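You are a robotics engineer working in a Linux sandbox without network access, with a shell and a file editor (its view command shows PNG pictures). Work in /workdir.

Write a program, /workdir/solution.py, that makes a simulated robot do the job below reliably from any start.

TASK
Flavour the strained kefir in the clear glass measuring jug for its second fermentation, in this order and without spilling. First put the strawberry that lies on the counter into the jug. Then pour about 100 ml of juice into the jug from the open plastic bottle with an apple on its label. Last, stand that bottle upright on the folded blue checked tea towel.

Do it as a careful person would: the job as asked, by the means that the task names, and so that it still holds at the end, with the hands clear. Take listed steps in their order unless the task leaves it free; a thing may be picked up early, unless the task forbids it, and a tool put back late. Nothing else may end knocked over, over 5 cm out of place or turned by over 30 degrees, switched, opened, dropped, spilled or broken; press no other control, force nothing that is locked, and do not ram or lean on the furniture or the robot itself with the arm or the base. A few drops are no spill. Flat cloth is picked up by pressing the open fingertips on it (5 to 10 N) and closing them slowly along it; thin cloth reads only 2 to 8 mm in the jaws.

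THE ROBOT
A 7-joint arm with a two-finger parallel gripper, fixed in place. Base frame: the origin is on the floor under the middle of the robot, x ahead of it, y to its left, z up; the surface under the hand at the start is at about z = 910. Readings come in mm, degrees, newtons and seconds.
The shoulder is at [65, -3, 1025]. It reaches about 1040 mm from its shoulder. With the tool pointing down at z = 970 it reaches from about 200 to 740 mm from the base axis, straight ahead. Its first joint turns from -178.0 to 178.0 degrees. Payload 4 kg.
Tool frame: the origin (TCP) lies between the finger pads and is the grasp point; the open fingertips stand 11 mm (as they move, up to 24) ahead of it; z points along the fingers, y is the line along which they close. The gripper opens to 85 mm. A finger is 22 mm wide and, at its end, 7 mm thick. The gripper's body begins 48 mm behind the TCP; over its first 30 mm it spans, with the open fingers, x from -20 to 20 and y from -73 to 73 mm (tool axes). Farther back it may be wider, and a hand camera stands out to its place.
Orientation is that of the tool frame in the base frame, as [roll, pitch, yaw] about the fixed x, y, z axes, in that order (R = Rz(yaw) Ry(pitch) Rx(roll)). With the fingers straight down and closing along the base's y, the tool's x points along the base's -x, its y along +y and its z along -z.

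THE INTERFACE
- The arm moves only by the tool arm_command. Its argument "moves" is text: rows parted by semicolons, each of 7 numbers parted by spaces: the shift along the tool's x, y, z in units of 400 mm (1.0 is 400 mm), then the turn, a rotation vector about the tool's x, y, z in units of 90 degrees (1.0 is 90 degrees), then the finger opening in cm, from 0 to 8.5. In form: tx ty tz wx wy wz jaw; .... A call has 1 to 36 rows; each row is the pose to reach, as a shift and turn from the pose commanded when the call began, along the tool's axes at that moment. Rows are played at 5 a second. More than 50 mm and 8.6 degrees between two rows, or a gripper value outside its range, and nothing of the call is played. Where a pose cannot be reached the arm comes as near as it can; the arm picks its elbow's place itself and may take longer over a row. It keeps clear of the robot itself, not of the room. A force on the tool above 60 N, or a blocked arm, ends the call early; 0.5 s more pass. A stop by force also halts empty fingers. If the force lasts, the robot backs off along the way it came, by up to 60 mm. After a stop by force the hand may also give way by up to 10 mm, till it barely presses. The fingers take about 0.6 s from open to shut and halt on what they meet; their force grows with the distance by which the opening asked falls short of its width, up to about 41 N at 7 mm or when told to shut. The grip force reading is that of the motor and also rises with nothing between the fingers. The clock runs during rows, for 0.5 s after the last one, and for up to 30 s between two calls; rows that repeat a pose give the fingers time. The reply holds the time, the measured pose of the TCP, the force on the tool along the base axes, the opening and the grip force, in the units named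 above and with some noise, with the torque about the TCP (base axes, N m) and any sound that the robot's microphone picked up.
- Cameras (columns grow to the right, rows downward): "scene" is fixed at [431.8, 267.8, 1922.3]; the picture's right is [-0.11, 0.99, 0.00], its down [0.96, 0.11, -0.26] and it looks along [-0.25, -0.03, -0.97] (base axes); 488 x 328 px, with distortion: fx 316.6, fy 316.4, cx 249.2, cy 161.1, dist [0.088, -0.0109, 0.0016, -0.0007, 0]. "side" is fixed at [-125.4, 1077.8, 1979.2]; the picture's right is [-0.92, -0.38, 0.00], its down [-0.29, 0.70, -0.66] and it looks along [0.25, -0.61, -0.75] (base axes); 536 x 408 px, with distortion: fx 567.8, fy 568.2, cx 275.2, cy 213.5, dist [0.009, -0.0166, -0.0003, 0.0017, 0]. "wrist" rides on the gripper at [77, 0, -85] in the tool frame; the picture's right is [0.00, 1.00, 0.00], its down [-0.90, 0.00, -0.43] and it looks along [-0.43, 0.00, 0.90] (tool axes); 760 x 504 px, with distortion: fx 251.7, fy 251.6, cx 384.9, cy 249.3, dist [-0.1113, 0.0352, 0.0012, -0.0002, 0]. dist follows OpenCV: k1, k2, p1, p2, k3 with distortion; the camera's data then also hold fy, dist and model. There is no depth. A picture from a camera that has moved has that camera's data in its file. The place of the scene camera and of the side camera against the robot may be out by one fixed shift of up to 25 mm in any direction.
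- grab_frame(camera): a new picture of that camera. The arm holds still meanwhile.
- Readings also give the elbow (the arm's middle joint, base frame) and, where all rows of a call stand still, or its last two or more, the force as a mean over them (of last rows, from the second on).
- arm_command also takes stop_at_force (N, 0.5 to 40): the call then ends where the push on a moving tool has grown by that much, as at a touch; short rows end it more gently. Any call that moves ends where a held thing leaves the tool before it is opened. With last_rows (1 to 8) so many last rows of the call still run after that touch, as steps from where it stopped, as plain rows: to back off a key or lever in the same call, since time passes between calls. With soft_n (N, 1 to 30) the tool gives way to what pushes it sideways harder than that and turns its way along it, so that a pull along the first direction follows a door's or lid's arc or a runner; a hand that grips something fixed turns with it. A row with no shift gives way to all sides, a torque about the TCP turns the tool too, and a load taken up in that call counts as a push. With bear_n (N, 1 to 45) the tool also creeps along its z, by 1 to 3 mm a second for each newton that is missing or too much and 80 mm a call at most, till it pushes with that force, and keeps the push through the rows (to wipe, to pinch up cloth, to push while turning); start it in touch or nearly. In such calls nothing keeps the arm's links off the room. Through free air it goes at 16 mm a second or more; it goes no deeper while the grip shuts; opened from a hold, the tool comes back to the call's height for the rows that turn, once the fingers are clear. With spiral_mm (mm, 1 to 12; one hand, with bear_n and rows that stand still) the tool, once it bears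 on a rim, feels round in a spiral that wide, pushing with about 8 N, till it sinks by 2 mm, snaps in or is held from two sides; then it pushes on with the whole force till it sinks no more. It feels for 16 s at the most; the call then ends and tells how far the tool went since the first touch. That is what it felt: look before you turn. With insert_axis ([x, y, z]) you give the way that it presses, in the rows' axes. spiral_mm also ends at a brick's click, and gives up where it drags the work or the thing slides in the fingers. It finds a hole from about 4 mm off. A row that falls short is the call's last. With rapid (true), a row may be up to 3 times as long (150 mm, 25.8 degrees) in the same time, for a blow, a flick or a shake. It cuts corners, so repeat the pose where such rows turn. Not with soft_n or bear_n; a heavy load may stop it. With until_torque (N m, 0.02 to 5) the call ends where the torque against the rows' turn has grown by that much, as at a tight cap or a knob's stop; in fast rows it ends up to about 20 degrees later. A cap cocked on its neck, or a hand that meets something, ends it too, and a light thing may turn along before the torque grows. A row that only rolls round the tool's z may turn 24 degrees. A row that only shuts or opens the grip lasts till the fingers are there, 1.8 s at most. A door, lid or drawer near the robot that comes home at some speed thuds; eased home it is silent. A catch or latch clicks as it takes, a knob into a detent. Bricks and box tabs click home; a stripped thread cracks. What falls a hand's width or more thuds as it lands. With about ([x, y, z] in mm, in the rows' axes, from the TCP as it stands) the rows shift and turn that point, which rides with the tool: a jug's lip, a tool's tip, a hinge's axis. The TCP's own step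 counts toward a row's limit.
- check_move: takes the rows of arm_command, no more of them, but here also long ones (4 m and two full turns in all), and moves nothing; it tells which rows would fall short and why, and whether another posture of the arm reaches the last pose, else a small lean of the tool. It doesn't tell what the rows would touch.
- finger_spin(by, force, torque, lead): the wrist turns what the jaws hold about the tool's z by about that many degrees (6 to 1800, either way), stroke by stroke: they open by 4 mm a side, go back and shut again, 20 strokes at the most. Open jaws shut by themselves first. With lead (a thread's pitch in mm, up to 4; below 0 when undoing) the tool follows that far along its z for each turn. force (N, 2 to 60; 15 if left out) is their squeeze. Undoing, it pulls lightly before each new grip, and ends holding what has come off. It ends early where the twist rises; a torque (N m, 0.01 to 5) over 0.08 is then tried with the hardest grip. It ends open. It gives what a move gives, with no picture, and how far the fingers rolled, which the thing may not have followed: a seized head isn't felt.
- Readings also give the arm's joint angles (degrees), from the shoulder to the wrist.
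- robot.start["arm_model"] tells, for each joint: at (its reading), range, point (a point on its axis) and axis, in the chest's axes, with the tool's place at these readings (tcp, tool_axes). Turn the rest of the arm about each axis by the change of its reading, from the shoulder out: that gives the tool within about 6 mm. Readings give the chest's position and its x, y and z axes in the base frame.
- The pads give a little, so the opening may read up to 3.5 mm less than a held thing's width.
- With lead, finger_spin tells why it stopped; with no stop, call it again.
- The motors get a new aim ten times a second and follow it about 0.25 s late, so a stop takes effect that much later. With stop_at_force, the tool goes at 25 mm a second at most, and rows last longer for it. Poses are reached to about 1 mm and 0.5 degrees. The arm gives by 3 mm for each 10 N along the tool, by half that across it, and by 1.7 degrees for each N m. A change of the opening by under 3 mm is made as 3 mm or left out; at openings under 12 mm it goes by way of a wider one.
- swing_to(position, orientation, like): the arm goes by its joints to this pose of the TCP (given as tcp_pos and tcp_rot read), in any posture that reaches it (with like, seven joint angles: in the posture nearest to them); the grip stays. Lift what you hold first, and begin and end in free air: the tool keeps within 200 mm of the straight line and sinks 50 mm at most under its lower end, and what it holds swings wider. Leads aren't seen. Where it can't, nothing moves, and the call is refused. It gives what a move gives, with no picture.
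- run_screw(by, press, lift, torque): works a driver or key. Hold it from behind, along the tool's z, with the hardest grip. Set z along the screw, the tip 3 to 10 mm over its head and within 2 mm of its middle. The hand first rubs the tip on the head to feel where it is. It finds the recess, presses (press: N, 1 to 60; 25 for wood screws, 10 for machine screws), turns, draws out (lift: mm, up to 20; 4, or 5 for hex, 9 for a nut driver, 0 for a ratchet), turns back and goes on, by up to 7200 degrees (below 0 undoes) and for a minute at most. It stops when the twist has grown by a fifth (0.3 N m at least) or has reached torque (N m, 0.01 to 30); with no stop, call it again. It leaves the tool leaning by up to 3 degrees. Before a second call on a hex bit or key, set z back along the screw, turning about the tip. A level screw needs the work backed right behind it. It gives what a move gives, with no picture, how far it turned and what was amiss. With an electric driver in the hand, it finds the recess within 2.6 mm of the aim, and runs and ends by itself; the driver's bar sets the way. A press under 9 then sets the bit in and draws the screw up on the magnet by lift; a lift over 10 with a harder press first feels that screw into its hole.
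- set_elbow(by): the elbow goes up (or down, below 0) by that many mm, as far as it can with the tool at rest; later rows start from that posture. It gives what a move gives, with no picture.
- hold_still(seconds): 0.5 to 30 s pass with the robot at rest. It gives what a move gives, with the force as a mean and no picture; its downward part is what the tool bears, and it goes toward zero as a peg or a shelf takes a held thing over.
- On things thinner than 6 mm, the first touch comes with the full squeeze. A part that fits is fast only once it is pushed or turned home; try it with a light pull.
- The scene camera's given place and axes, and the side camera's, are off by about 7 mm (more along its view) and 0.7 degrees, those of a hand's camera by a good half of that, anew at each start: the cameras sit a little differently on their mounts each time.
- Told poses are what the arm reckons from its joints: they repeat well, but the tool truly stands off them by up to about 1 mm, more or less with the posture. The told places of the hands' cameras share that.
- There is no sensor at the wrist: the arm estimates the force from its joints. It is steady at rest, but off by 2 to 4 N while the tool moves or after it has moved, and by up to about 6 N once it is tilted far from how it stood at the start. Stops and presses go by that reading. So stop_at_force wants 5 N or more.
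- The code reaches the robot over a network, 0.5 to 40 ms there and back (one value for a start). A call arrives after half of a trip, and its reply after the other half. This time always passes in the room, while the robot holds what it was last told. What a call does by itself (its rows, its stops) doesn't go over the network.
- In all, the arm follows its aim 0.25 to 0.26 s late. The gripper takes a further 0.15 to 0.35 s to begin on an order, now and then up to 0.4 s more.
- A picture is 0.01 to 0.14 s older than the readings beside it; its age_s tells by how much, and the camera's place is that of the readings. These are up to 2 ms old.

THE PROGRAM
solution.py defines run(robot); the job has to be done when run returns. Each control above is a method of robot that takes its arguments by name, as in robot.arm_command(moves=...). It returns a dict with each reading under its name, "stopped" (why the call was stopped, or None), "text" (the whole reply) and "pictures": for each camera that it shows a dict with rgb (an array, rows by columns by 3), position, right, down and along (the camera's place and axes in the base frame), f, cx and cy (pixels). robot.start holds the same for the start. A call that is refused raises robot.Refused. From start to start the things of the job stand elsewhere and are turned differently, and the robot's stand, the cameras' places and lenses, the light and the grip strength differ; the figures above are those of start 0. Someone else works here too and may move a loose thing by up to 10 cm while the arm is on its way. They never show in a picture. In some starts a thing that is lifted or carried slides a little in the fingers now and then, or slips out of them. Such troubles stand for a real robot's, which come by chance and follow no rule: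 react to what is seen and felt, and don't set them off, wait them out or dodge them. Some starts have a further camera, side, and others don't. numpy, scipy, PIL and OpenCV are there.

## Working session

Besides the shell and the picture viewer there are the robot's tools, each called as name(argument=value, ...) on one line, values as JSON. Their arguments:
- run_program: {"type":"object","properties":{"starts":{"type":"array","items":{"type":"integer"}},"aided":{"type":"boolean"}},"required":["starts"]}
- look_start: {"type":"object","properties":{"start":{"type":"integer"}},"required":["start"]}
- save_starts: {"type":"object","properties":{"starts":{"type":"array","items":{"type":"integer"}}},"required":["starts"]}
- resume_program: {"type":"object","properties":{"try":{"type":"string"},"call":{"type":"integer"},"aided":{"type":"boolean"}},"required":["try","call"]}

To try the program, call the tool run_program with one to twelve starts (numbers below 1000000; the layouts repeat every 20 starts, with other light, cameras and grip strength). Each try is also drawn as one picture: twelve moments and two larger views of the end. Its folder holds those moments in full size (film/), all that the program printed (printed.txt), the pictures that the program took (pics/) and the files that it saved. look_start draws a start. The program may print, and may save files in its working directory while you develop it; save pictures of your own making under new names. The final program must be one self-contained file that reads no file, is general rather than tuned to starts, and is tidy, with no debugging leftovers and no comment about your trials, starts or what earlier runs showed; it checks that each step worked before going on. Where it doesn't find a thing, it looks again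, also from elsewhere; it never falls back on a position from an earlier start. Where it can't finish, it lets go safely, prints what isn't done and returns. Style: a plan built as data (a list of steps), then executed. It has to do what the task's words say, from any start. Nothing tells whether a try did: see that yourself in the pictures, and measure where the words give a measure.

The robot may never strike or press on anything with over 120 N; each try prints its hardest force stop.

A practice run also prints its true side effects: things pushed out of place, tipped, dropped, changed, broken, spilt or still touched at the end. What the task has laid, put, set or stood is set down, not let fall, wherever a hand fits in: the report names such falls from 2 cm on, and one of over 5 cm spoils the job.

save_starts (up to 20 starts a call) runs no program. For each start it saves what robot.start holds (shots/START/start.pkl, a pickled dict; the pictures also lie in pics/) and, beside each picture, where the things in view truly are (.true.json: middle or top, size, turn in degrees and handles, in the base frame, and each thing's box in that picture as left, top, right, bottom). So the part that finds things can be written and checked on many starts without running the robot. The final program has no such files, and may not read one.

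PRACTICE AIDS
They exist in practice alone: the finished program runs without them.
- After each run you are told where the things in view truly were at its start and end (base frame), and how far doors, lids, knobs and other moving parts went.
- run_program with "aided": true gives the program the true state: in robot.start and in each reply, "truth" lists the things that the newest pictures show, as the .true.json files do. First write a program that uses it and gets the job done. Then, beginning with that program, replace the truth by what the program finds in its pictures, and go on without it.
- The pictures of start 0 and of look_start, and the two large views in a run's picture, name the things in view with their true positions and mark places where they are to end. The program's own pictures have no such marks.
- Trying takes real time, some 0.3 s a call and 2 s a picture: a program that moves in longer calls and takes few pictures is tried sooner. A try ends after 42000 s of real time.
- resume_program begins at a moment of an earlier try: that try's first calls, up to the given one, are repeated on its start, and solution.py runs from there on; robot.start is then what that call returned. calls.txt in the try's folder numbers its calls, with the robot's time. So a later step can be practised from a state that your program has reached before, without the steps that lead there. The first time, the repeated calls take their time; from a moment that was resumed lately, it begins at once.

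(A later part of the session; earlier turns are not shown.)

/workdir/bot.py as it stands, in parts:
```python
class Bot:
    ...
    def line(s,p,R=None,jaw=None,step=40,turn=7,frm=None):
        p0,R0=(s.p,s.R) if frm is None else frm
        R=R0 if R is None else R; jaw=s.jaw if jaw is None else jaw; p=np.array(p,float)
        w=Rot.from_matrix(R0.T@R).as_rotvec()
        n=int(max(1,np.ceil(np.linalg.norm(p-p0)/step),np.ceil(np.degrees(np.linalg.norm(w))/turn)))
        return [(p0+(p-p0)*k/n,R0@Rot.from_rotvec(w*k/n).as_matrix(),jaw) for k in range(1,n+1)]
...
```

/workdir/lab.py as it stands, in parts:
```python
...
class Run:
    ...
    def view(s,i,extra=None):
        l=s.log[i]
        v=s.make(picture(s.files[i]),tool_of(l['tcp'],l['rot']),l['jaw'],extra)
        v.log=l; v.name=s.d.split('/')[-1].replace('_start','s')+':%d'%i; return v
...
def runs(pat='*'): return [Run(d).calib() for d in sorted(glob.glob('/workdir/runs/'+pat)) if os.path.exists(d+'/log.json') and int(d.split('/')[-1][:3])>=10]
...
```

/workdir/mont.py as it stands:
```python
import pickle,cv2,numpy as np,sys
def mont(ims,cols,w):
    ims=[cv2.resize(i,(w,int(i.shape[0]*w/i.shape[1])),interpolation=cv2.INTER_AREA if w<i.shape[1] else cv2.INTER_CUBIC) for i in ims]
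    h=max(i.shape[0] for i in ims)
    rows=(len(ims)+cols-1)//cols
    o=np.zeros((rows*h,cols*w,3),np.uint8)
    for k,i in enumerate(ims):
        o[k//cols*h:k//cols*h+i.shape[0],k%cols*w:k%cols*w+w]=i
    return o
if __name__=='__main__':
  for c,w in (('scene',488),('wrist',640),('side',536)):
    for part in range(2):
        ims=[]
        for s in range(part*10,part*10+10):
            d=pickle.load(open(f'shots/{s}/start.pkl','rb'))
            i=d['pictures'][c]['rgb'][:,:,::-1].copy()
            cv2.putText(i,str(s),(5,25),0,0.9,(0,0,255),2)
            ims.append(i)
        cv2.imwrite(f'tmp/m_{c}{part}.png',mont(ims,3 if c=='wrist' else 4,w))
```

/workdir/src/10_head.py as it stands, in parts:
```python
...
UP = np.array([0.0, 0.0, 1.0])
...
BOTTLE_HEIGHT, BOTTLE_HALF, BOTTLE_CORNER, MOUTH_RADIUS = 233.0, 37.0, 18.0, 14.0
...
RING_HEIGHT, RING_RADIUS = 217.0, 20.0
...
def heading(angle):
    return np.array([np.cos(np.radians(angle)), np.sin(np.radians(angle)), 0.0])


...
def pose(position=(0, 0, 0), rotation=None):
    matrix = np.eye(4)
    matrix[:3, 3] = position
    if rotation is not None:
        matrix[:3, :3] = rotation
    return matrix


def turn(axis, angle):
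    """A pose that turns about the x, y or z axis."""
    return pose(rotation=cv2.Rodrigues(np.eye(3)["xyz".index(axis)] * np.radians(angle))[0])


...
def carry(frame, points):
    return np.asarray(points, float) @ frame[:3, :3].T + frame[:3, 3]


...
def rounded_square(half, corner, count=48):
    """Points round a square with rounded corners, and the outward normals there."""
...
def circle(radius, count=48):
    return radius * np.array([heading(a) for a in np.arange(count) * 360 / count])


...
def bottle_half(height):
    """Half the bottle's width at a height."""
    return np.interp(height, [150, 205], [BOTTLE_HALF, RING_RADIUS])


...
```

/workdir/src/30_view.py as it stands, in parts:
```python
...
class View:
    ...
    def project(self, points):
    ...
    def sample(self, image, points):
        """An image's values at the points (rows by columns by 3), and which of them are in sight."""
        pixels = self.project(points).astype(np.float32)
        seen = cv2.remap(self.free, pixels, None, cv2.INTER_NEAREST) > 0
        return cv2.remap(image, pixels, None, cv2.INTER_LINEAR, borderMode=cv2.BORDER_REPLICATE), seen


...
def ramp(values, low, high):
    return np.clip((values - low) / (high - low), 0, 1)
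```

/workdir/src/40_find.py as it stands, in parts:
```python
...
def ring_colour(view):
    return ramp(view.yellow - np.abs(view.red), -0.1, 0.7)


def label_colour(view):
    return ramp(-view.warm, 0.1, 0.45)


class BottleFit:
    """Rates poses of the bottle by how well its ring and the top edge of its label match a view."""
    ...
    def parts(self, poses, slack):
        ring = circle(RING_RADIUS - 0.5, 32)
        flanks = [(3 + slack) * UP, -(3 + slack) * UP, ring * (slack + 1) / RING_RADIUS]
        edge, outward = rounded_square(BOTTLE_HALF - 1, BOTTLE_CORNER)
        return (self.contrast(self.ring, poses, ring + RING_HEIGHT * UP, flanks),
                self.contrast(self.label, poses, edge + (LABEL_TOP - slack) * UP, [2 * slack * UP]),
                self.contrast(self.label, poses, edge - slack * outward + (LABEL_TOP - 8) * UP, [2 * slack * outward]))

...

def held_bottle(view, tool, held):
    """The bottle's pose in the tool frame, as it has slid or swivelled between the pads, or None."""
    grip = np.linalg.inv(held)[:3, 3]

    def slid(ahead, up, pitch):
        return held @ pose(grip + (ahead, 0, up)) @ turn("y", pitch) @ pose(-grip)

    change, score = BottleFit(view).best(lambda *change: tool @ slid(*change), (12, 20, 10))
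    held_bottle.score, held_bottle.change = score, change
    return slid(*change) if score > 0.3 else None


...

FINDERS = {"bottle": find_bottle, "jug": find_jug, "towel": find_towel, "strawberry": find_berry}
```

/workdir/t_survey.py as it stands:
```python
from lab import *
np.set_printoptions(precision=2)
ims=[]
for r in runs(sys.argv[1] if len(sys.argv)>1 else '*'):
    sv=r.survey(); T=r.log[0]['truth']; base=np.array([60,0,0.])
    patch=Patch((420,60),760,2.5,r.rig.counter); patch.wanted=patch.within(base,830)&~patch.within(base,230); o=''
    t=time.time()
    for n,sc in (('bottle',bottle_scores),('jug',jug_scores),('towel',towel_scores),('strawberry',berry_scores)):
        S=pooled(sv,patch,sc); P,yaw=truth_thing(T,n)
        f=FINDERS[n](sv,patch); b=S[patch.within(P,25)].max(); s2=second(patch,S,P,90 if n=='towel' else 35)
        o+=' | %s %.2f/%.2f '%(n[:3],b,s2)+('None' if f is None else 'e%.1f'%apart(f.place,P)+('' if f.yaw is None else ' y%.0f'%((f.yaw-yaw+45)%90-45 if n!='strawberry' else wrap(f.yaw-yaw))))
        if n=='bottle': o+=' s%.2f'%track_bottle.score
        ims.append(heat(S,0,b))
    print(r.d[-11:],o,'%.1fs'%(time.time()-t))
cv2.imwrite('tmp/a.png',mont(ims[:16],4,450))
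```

View /workdir/tmp/a.png

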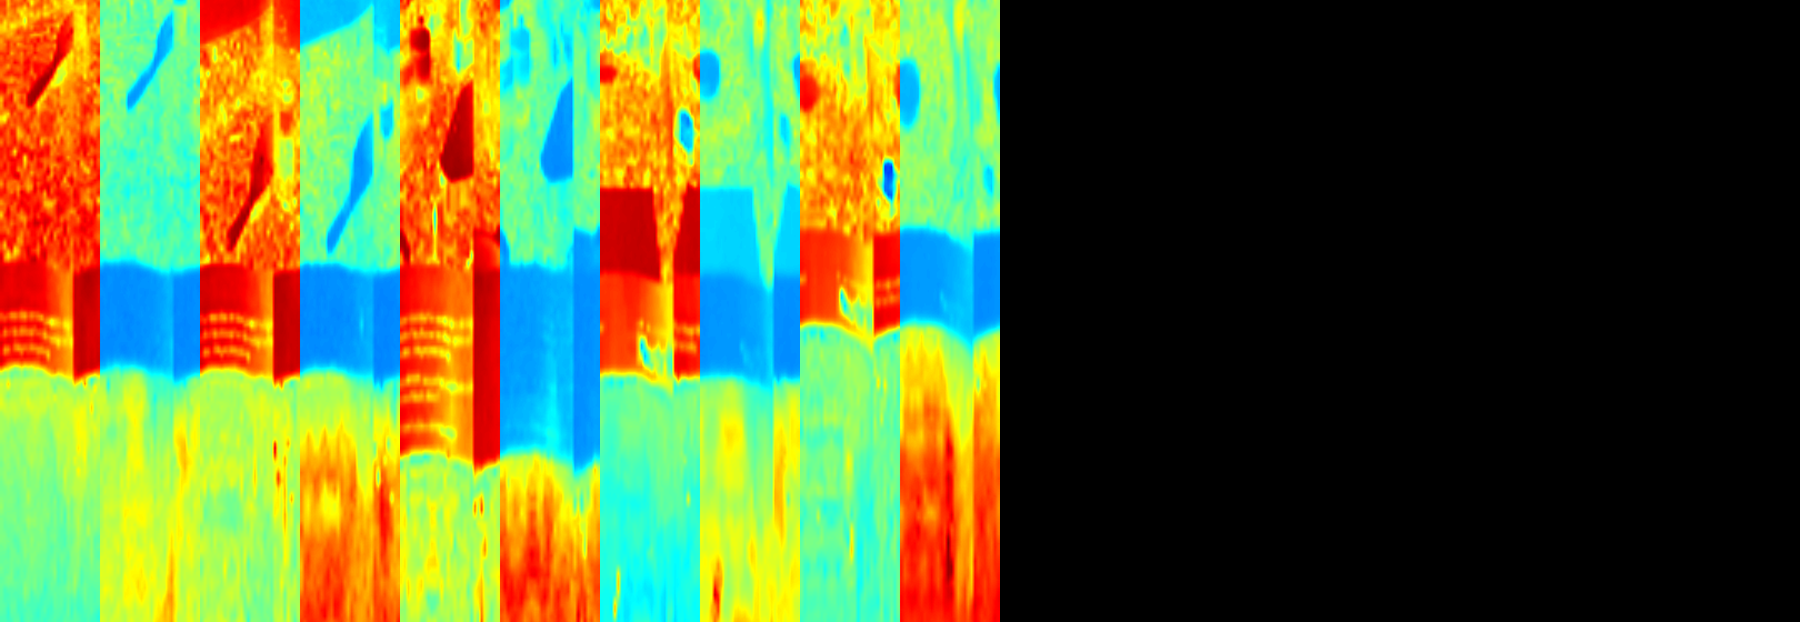

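```bash
cd /workdir; python3 - <<'E'
from lab import *
ims=[]
for r in runs():
    for i,l in enumerate(r.log):
        if l['held']:
            v=r.view(i); H=np.array(l['held']); t=l['truth']['apple juice bottle']
            print(v.name,carry(np.linalg.inv(v.tool@H),t['centre']),t['tilt'],'%.0f'%np.degrees(np.arccos((v.tool@H)[2,2])))
            if i in(18,19,22):
                h=held_bottle(v,v.tool,H); im=v.rgb[:,:,::-1].copy(); im[v.free==0]=im[v.free==0]//2+[60,0,0]
                for P,c in((H,(255,0,255)),(h,(0,255,0))):
                    for pts in (rounded_square(36,18)[0]+133*UP,circle(19.5,32)+217*UP):
                        for p in v.project(carry(v.tool@P,pts)): cv2.circle(im,tuple(np.round(p).astype(int)),1,c,-1)
                    print('   ',np.round(BottleFit(v).parts((v.tool@P)[None],2.5),2).ravel()*100)
                ims.append(im[:,160:600])
cv2.imwrite('tmp/a.png',mont(ims,3,560))
E
```

```text
010s0:18 [  1.2   0.  117. ] 0 0
    [32. 28.  1.]
    [70. -3. 32.]
010s0:19 [  0.7   0.3 116.4] 0 0
    [31. 29.  0.]
    [70.  1. 34.]
010s0:20 [  0.7  -0.2 116.8] 40 40
010s0:21 [  1.1   0.1 116. ] 60 60
010s0:22 [  0.9  -0.1 111.2] 1 0
    [-23.   9.   3.]
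    [66. 12. 20.]
010s0:23 [  0.5  -0.5 111.7] 41 40
010s0:24 [  1.2  -0.2 112. ] 1 0
010s16:18 [  0.3   0.2 115.9] 0 0
    [35.  2.  0.]
    [54.  4.  5.]
010s16:19 [  0.1   0.2 116.2] 0 0
    [35.  0.  0.]
    [46.  0.  0.]
010s16:20 [  0.9   0.7 116.6] 40 40
010s16:21 [  0.   -0.2 115.9] 60 60
010s16:22 [  0.3   0.3 116. ] 2 0
    [32. -2. -7.]
    [46.  0. -0.]
010s16:23 [  0.5   0.6 116.6] 39 40
010s16:24 [  0.6   0.3 115.8] 3 0
010s8:18 [  1.1  -0.2 116. ] 1 0
    [50. 11.  2.]
    [59.  2. 11.]
010s8:19 [ -0.8   0.5 103.1] 0 0
    [ 0.  2. -1.]
    [67. 26.  0.]
010s8:20 [ 3.1  0.2 98. ] 39 40
010s8:21 [ 4.2  0.1 98.2] 59 60
010s8:22 [ 4.4  0.4 97.6] 1 0
    [0. 2. 1.]
    [65. -1. -1.]
010s8:23 [ 8.4  0.  96.7] 42 40
010s8:24 [ 8.  -0.1 97. ] 3 0
```

View /workdir/tmp/a.png

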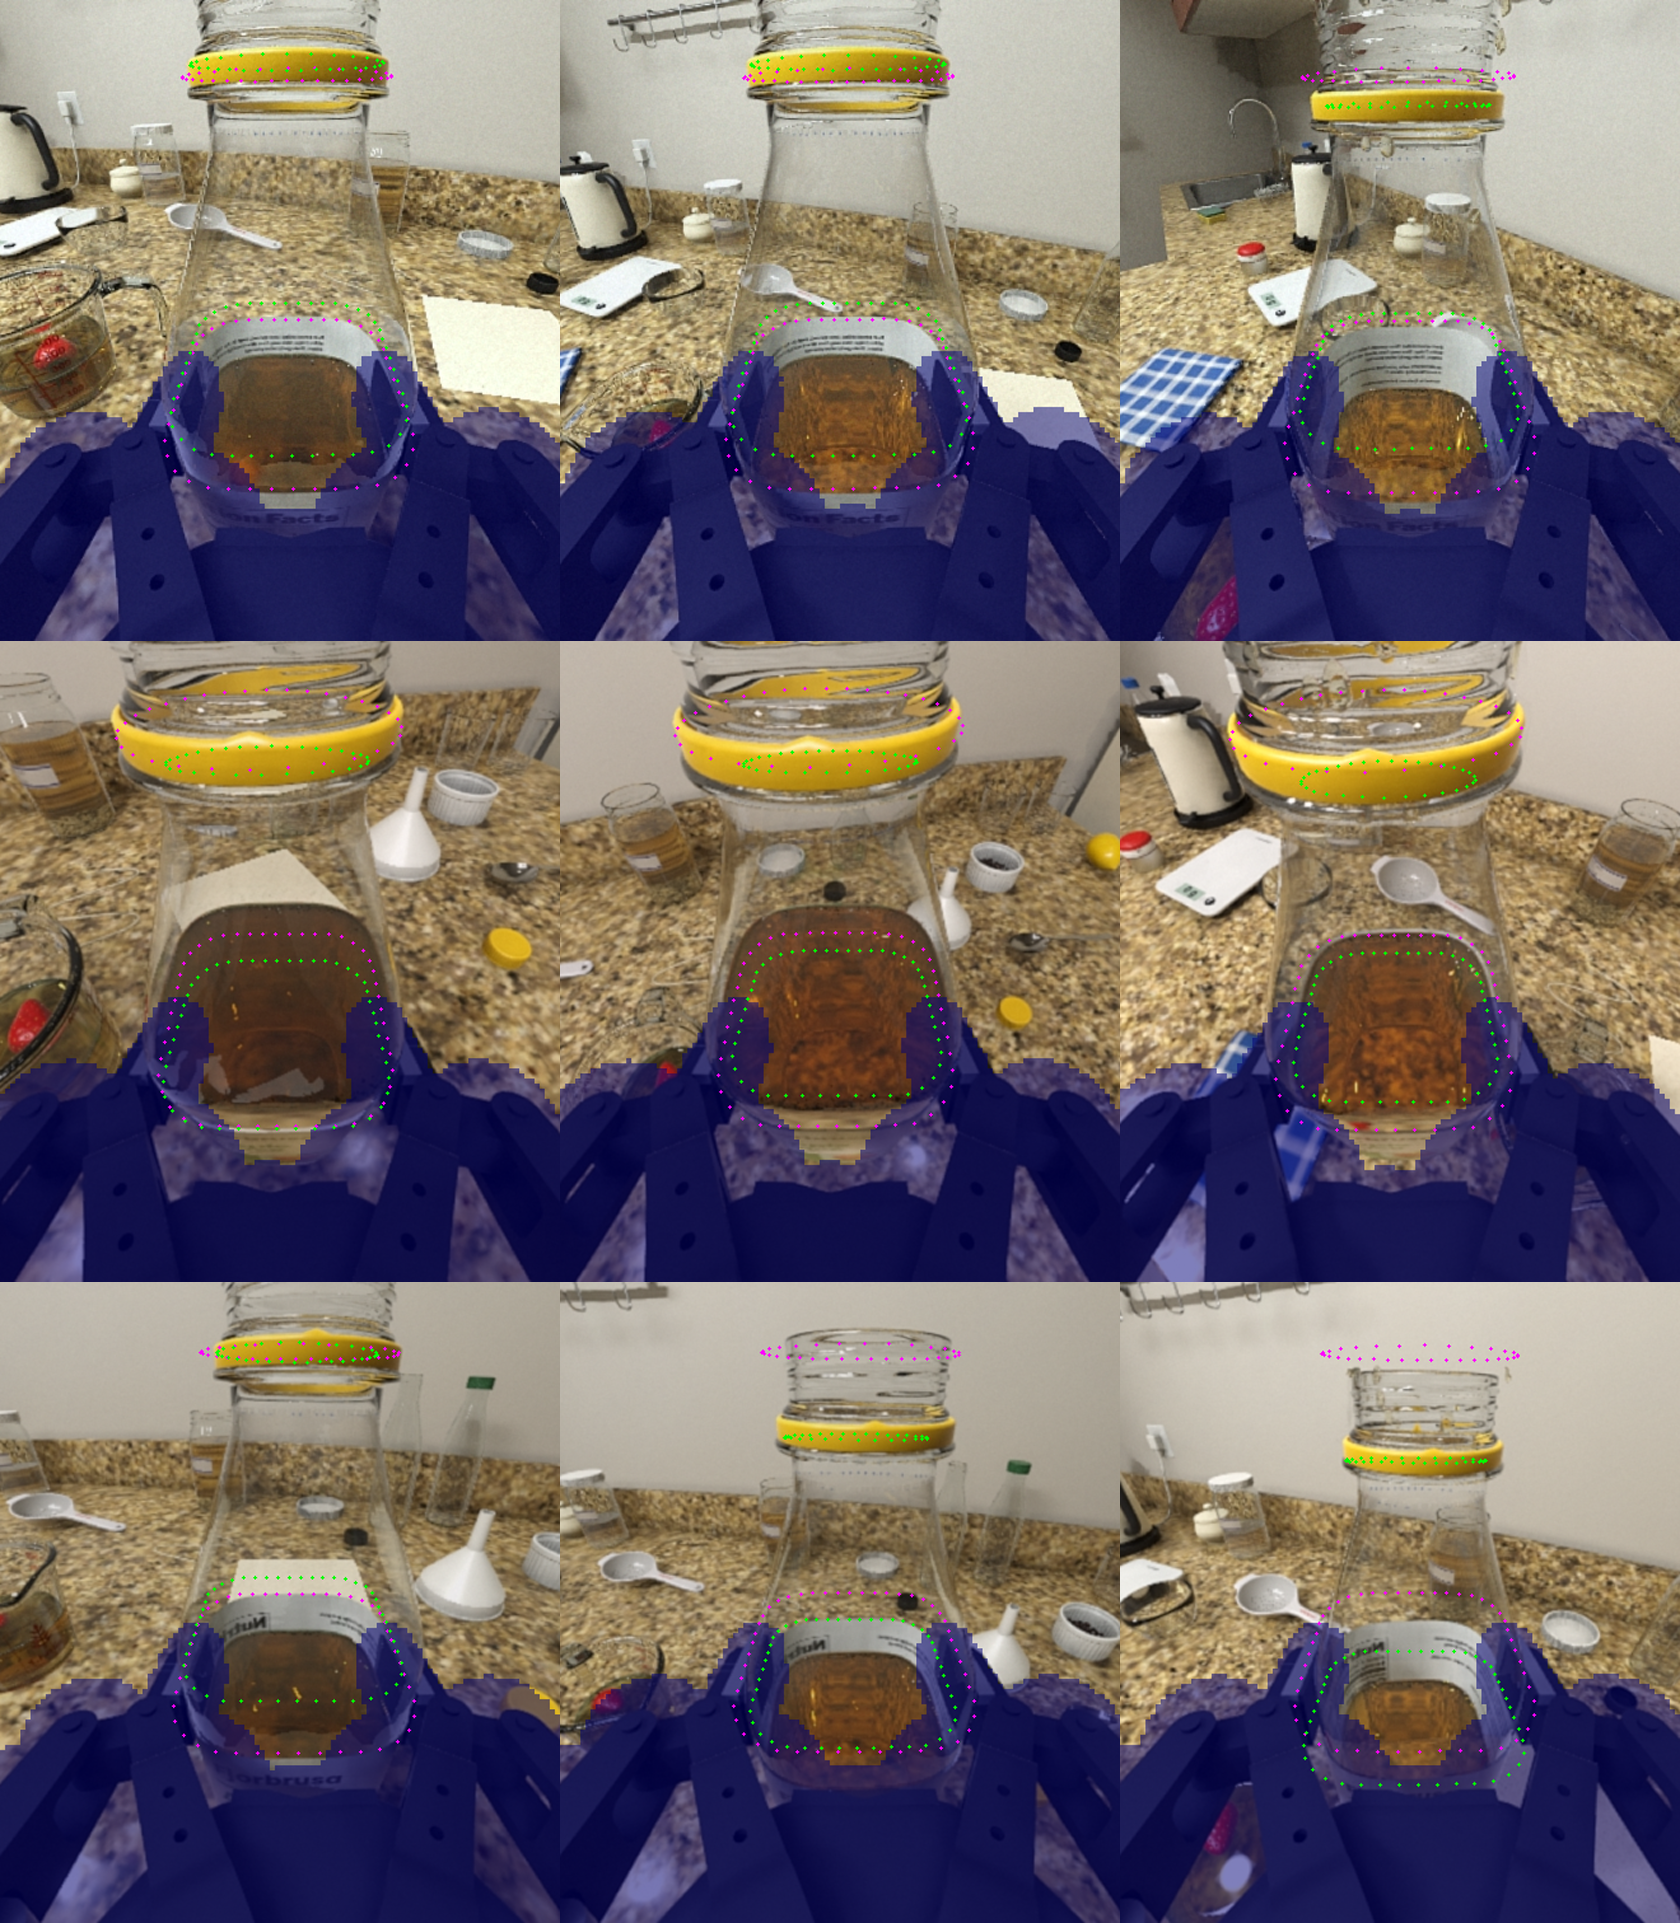

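```bash
cd /workdir
python3 - <<'E'
s=open('src/40_find.py').read()
a=s.index('def held_bottle'); b=s.index('FINDERS = {')
s=s[:a]+'''def ring_middle(view, bottle):
    """The middle of the neck's ring in the frame of a nearby pose of the bottle, from its outline, or None."""
    eye = carry(np.linalg.inv(bottle), view.place)
    mask = cv2.morphologyEx((ring_colour(view) > 0.6).astype(np.uint8), cv2.MORPH_OPEN, np.ones((3, 3)))
    count, labels, stats, _ = cv2.connectedComponentsWithStats(mask)
    for label in sorted(range(1, count), key=lambda label: -stats[label, cv2.CC_STAT_WIDTH])[:4]:
        rays = view.rays(np.argwhere(labels == label)[:, ::-1]) @ bottle[:3, :3]
        across = np.arctan2(rays[:, 1], rays[:, 0])
        middle, half = (across.max() + across.min()) / 2, np.ptp(across) / 2 + 0.002
        distance, front = RING_RADIUS / np.sin(half), rays[np.abs(across - middle) < half / 2]
        rise = np.median(front[:, 2] / np.hypot(front[:, 0], front[:, 1])) * (distance - RING_RADIUS)
        place = eye + distance * heading(np.degrees(middle)) + rise * UP
        if abs(place[1]) < 8 and np.linalg.norm(place - RING_HEIGHT * UP) < 50:
            return place
    return None


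def held_bottle(view, tool, held):
    """The bottle's pose in the tool frame, as it has slid or swivelled between the pads, or None."""
    ring = ring_middle(view, tool @ held)
    if ring is None:
        return None
    pitches = np.arange(-12, 12.1, 0.5)
    poses = np.array([held @ pose(ring * (1, 0, 1)) @ turn("y", pitch) @ pose(-RING_HEIGHT * UP) for pitch in pitches])
    scores = BottleFit(view).parts(tool @ poses, 1.5)[1]
    held_bottle.dbg = ring, scores
    return poses[np.argmax(scores - 0.01 * np.abs(pitches))]


def juice_level(view, bottle):
    """The height of the juice in the upright bottle: where the far edge of its dark surface lies."""
    heights = np.arange(45, 185, 0.25)
    edge, outward = rounded_square(1.0, BOTTLE_CORNER / BOTTLE_HALF, 96)
    far = edge[outward[:, 0] > 0.3]
    points = bottle_half(heights)[:, None, None] * far * 0.97 + heights[:, None, None] * UP
    light, seen = view.sample(view.light, carry(bottle, points))
    warm = view.sample(view.warm, carry(bottle, points))[0]
    return heights, light, warm


'''+s[b:]
s=s.replace('''    return ramp(-view.warm, 0.1, 0.45)
''','''    return ramp(-view.warm, 0.1, 0.45)
''')
open('src/40_find.py','w').write(s)
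E
python3 - <<'E'
from lab import *
import matplotlib; matplotlib.use('Agg'); import matplotlib.pyplot as plt
fig,ax=plt.subplots(2,3,figsize=(18,10))
for n,r in enumerate(runs()):
    for i,l in enumerate(r.log):
        if l['held']:
            v=r.view(i); v.free[:]=1; H=np.array(l['held']); t=l['truth']['apple juice bottle']
            h=held_bottle(v,v.tool,H); ring,sc=held_bottle.dbg; d=np.linalg.inv(H)@h
            print(v.name,'true',carry(np.linalg.inv(v.tool@H),t['centre']),t['tilt'],'ring',ring,'mid',carry(d,116.5*UP),'pitch %.1f'%np.degrees(np.arcsin(d[0,2])),'tilt %.1f'%np.degrees(np.arccos((v.tool@h)[2,2])),'%.2f'%sc.max())
            ax[0,n].plot(np.arange(-12,12.1,.5),sc,label=str(i))
            if abs((v.tool@h)[2,2])>.99:
                Z,L,W=juice_level(v,v.tool@h); ax[1,n].plot(Z,np.median(L,1),label=str(i)); ax[1,n].plot(Z,np.median(W,1)+3,':')
    ax[0,n].legend(); ax[1,n].legend(); ax[1,n].grid()
plt.tight_layout(); plt.savefig('tmp/a.png')
E
```

```text
Traceback (most recent call last):
  File "<stdin>", line 2, in <module>
ModuleNotFoundError: No module named 'matplotlib'
```

```bash
cd /workdir; cat >> lab.py <<'E'
def plot(curves,xr,yr,w=600,h=400):
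    im=np.full((h,w,3),255,np.uint8); cols=[(255,0,0),(0,160,0),(0,0,255),(0,160,200),(200,0,200),(0,0,0),(200,160,0),(120,120,120)]
    for x in np.linspace(*xr,11): u=int((x-xr[0])/(xr[1]-xr[0])*w); cv2.line(im,(u,0),(u,h),(220,)*3); cv2.putText(im,'%g'%round(x,2),(u,h-4),0,.4,(0,0,0))
    for y in np.linspace(*yr,6): v=int(h-(y-yr[0])/(yr[1]-yr[0])*h); cv2.line(im,(0,v),(w,v),(220,)*3); cv2.putText(im,'%g'%round(y,2),(0,v+12),0,.4,(0,0,0))
    for k,(x,y,*n) in enumerate(curves):
        P=np.c_[(np.array(x)-xr[0])/(xr[1]-xr[0])*w,h-(np.array(y)-yr[0])/(yr[1]-yr[0])*h]
        cv2.polylines(im,[np.round(P).astype(np.int32)],False,cols[k%8],1,cv2.LINE_AA)
        if n: cv2.putText(im,str(n[0]),(w-90,15+14*k),0,.45,cols[k%8])
    return im
E
python3 - <<'E'
from lab import *
A=[];B=[]
for n,r in enumerate(runs()):
    a=[];b=[]
    for i,l in enumerate(r.log):
        if l['held']:
            v=r.view(i); v.free[:]=1; H=np.array(l['held']); t=l['truth']['apple juice bottle']
            h=held_bottle(v,v.tool,H); ring,sc=held_bottle.dbg; d=np.linalg.inv(H)@h
            print(v.name,'true',carry(np.linalg.inv(v.tool@H),t['centre']),t['tilt'],'ring',ring,'mid',carry(d,116.5*UP),'pitch %.1f'%np.degrees(np.arcsin(d[0,2])),'tilt %.1f'%np.degrees(np.arccos((v.tool@h)[2,2])),'%.2f'%sc.max())
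            a.append((np.arange(-12,12.1,.5),sc,i))
            if abs((v.tool@h)[2,2])>.99:
                Z,L,W=juice_level(v,v.tool@h); b+=[(Z,np.median(L,1),i),(Z,np.median(W,1)+3)]
    A.append(plot(a,(-12,12),(-.2,.6))); B.append(plot(b,(70,170),(2,6)))
cv2.imwrite('tmp/a.png',mont(A+B,3,600))
E
```

```text
010s0:18 true [  1.2   0.  117. ] 0 ring [  9.5   0.6 218. ] mid [  2.5  -0.  117.7] pitch 4.0 tilt 3.9 0.21
010s0:19 true [  0.7   0.3 116.4] 0 ring [  9.    0.8 218. ] mid [  2.    0.  117.7] pitch 4.0 tilt 4.0 0.24
010s0:20 true [  0.7  -0.2 116.8] 40 ring [  6.9  -0.4 218.1] mid [  2.5   0.  117.7] pitch 2.5 tilt 41.7 0.11
010s0:21 true [  1.1   0.1 116. ] 60 ring [  8.9  -1.7 218.4] mid [  2.8   0.  118.1] pitch 3.5 tilt 59.8 0.09
010s0:22 true [  0.9  -0.1 111.2] 1 ring [  9.8   0.9 212.1] mid [ 10.7   0.  111.6] pitch -0.5 tilt 0.6 0.13
010s0:23 true [  0.5  -0.5 111.7] 41 ring [  7.9  -0.4 212.5] mid [  2.6   0.  112.1] pitch 3.0 tilt 42.3 0.19
010s0:24 true [  1.2  -0.2 112. ] 1 ring [  8.7   0.3 212.3] mid [  3.5  -0.  111.9] pitch 3.0 tilt 3.2 0.19
010s16:18 true [  0.3   0.2 115.9] 0 ring [  2.2   0.2 217.2] mid [  2.2  -0.  116.7] pitch -0.0 tilt 0.2 0.04
010s16:19 true [  0.1   0.2 116.2] 0 ring [  3.2   0.4 216. ] mid [  3.2  -0.  115.5] pitch -0.0 tilt 0.1 0.00
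010s16:20 true [  0.9   0.7 116.6] 40 ring [  1.5   0.3 216.9] mid [  4.2  -0.  116.4] pitch -1.5 tilt 39.5 0.02
010s16:21 true [  0.   -0.2 115.9] 60 ring [  1.2   0.2 215.2] mid [ -1.5   0.  114.7] pitch 1.5 tilt 60.0 0.03
010s16:22 true [  0.3   0.3 116. ] 2 ring [  1.3   0.2 216.1] mid [  4.   -0.  115.6] pitch -1.5 tilt 1.5 0.13
010s16:23 true [  0.5   0.6 116.6] 39 ring [ -0.2  -0.5 216.3] mid [  0.6  -0.  115.8] pitch -0.5 tilt 39.8 0.03
010s16:24 true [  0.6   0.3 115.8] 3 ring [ -0.8  -0.3 215.5] mid [  3.6   0.  115.1] pitch -2.5 tilt 2.8 0.14
010s8:18 true [  1.1  -0.2 116. ] 1 ring [ 10.7  -1.6 217. ] mid [  2.    0.  116.8] pitch 5.0 tilt 5.1 0.15
010s8:19 true [ -0.8   0.5 103.1] 0 ring [  4.7  -1.6 202.7] mid [  0.3   0.  102.3] pitch 2.5 tilt 2.7 0.22
010s8:20 true [ 3.1  0.2 98. ] 39 ring [  4.3  -2.1 196.3] mid [ 5.2  0.  95.8] pitch -0.5 tilt 40.0 0.08
010s8:21 true [ 4.2  0.1 98.2] 59 ring [ 10.7  -1.6 196.4] mid [ 7.2 -0.  95.9] pitch 2.0 tilt 59.7 0.10
010s8:22 true [ 4.4  0.4 97.6] 1 ring [ 10.8  -1.5 197.2] mid [ 6.4  0.  96.7] pitch 2.5 tilt 2.5 0.19
010s8:23 true [ 8.4  0.  96.7] 42 ring [ 18.8  -1.1 196.3] mid [ 8.3  0.  96.4] pitch 6.0 tilt 44.1 0.21
010s8:24 true [ 8.  -0.1 97. ] 3 ring [ 18.5  -0.7 197.3] mid [ 8.   0.  97.3] pitch 6.0 tilt 6.1 0.14
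```

View /workdir/tmp/a.png

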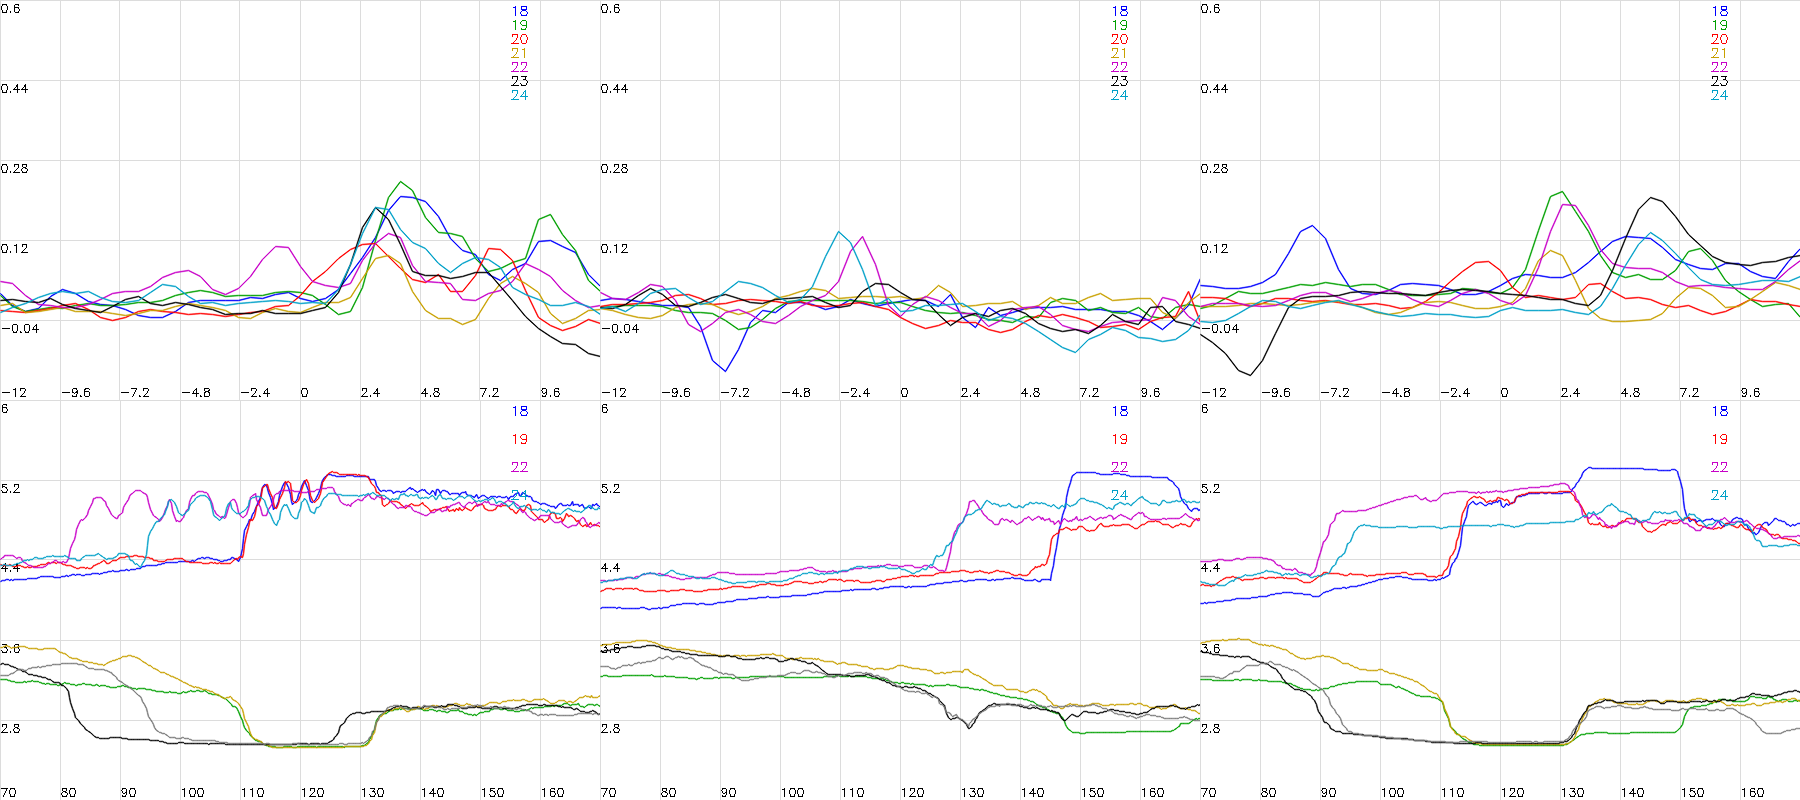

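```bash
cd /workdir && ls -la . src dev runs && cat build.sh
```

```text
.:
total 152
drwxr-xr-x 10 agent agent  4096 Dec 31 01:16 .
drwxr-xr-x 22 root  root   4096 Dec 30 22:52 ..
drwxr-xr-x  2 agent agent  4096 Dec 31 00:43 __pycache__
-rw-r--r--  1 agent agent  2053 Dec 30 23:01 base.py
-rw-r--r--  1 agent agent  3543 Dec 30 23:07 bot.py
-rwxr-xr-x  1 agent agent   139 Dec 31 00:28 build.sh
-rw-r--r--  1 agent agent  1151 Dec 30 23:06 cam.py
drwxr-xr-x  2 agent agent  4096 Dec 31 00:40 dev
-rw-r--r--  1 agent agent  1413 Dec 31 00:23 devlib.py
-rw-r--r--  1 agent agent   909 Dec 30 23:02 exp1.py
-rw-r--r--  1 agent agent  1163 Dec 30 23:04 exp2.py
-rw-r--r--  1 agent agent  2642 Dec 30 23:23 exp3.py
-rw-r--r--  1 agent agent  2519 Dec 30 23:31 exp4.py
-rw-r--r--  1 agent agent  1726 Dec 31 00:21 exp5.py
-rw-r--r--  1 agent agent  2220 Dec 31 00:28 fake.py
-rw-r--r--  1 agent agent  3132 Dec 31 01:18 lab.py
-rw-r--r--  1 agent agent   273 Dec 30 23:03 mm.py
-rw-r--r--  1 agent agent   858 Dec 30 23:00 mont.py
drwxr-xr-x  2 agent agent  4096 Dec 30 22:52 pics
-rw-r--r--  1 agent agent  1798 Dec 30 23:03 reach.py
drwxr-xr-x 15 agent agent  4096 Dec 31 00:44 runs
drwxr-xr-x 22 agent agent  4096 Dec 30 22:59 shots
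-rw-r--r--  1 agent agent 39172 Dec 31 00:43 solution.py
drwxr-xr-x  2 agent agent  4096 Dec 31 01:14 src
drwxr-xr-x  3 agent agent  4096 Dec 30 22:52 start0
-rw-r--r--  1 agent agent   837 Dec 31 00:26 t_kin.py
-rw-r--r--  1 agent agent   963 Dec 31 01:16 t_survey.py
drwxr-xr-x  2 agent agent  4096 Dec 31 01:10 tmp

dev:
total 20
drwxr-xr-x  2 agent agent 4096 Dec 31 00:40 .
drwxr-xr-x 10 agent agent 4096 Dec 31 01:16 ..
-rw-r--r--  1 agent agent  675 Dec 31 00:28 aided.py
-rw-r--r--  1 agent agent  839 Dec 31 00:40 mast.py
-rw-r--r--  1 agent agent 2218 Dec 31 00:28 spy.py

runs:
total 60
drwxr-xr-x 15 agent agent 4096 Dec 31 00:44 .
drwxr-xr-x 10 agent agent 4096 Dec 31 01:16 ..
drwxr-xr-x  4 agent agent 4096 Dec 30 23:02 002_start1
drwxr-xr-x  4 agent agent 4096 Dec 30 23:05 003_start9
drwxr-xr-x  4 agent agent 4096 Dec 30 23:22 004_start9
drwxr-xr-x  4 agent agent 4096 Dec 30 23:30 005_start9
drwxr-xr-x  4 agent agent 4096 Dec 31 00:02 006_start9
drwxr-xr-x  4 agent agent 4096 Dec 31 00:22 007_start7
drwxr-xr-x  4 agent agent 4096 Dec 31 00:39 008_start0
drwxr-xr-x  4 agent agent 4096 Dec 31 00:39 008_start16
drwxr-xr-x  4 agent agent 4096 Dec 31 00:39 008_start8
drwxr-xr-x  4 agent agent 4096 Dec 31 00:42 009_start8
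drwxr-xr-x  4 agent agent 4096 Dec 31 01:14 010_start0
drwxr-xr-x  4 agent agent 4096 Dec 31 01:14 010_start16
drwxr-xr-x  4 agent agent 4096 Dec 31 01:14 010_start8

src:
total 72
drwxr-xr-x  2 agent agent  4096 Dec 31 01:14 .
drwxr-xr-x 10 agent agent  4096 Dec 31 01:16 ..
-rw-r--r--  1 agent agent  5742 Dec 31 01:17 10_head.py
-rw-r--r--  1 agent agent  8784 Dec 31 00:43 20_arm.py
-rw-r--r--  1 agent agent  7034 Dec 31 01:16 30_view.py
-rw-r--r--  1 agent agent  2635 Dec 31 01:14 35_calib.py
-rw-r--r--  1 agent agent 10346 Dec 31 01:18 40_find.py
-rw-r--r--  1 agent agent  1877 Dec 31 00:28 50_gauge.py
-rw-r--r--  1 agent agent 16328 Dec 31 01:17 60_job.py
#!/bin/bash
cd /workdir; cat src/*.py > solution.py
for f in "$@"; do cat dev/$f.py >> solution.py; done
python3 -m py_compile solution.py
```

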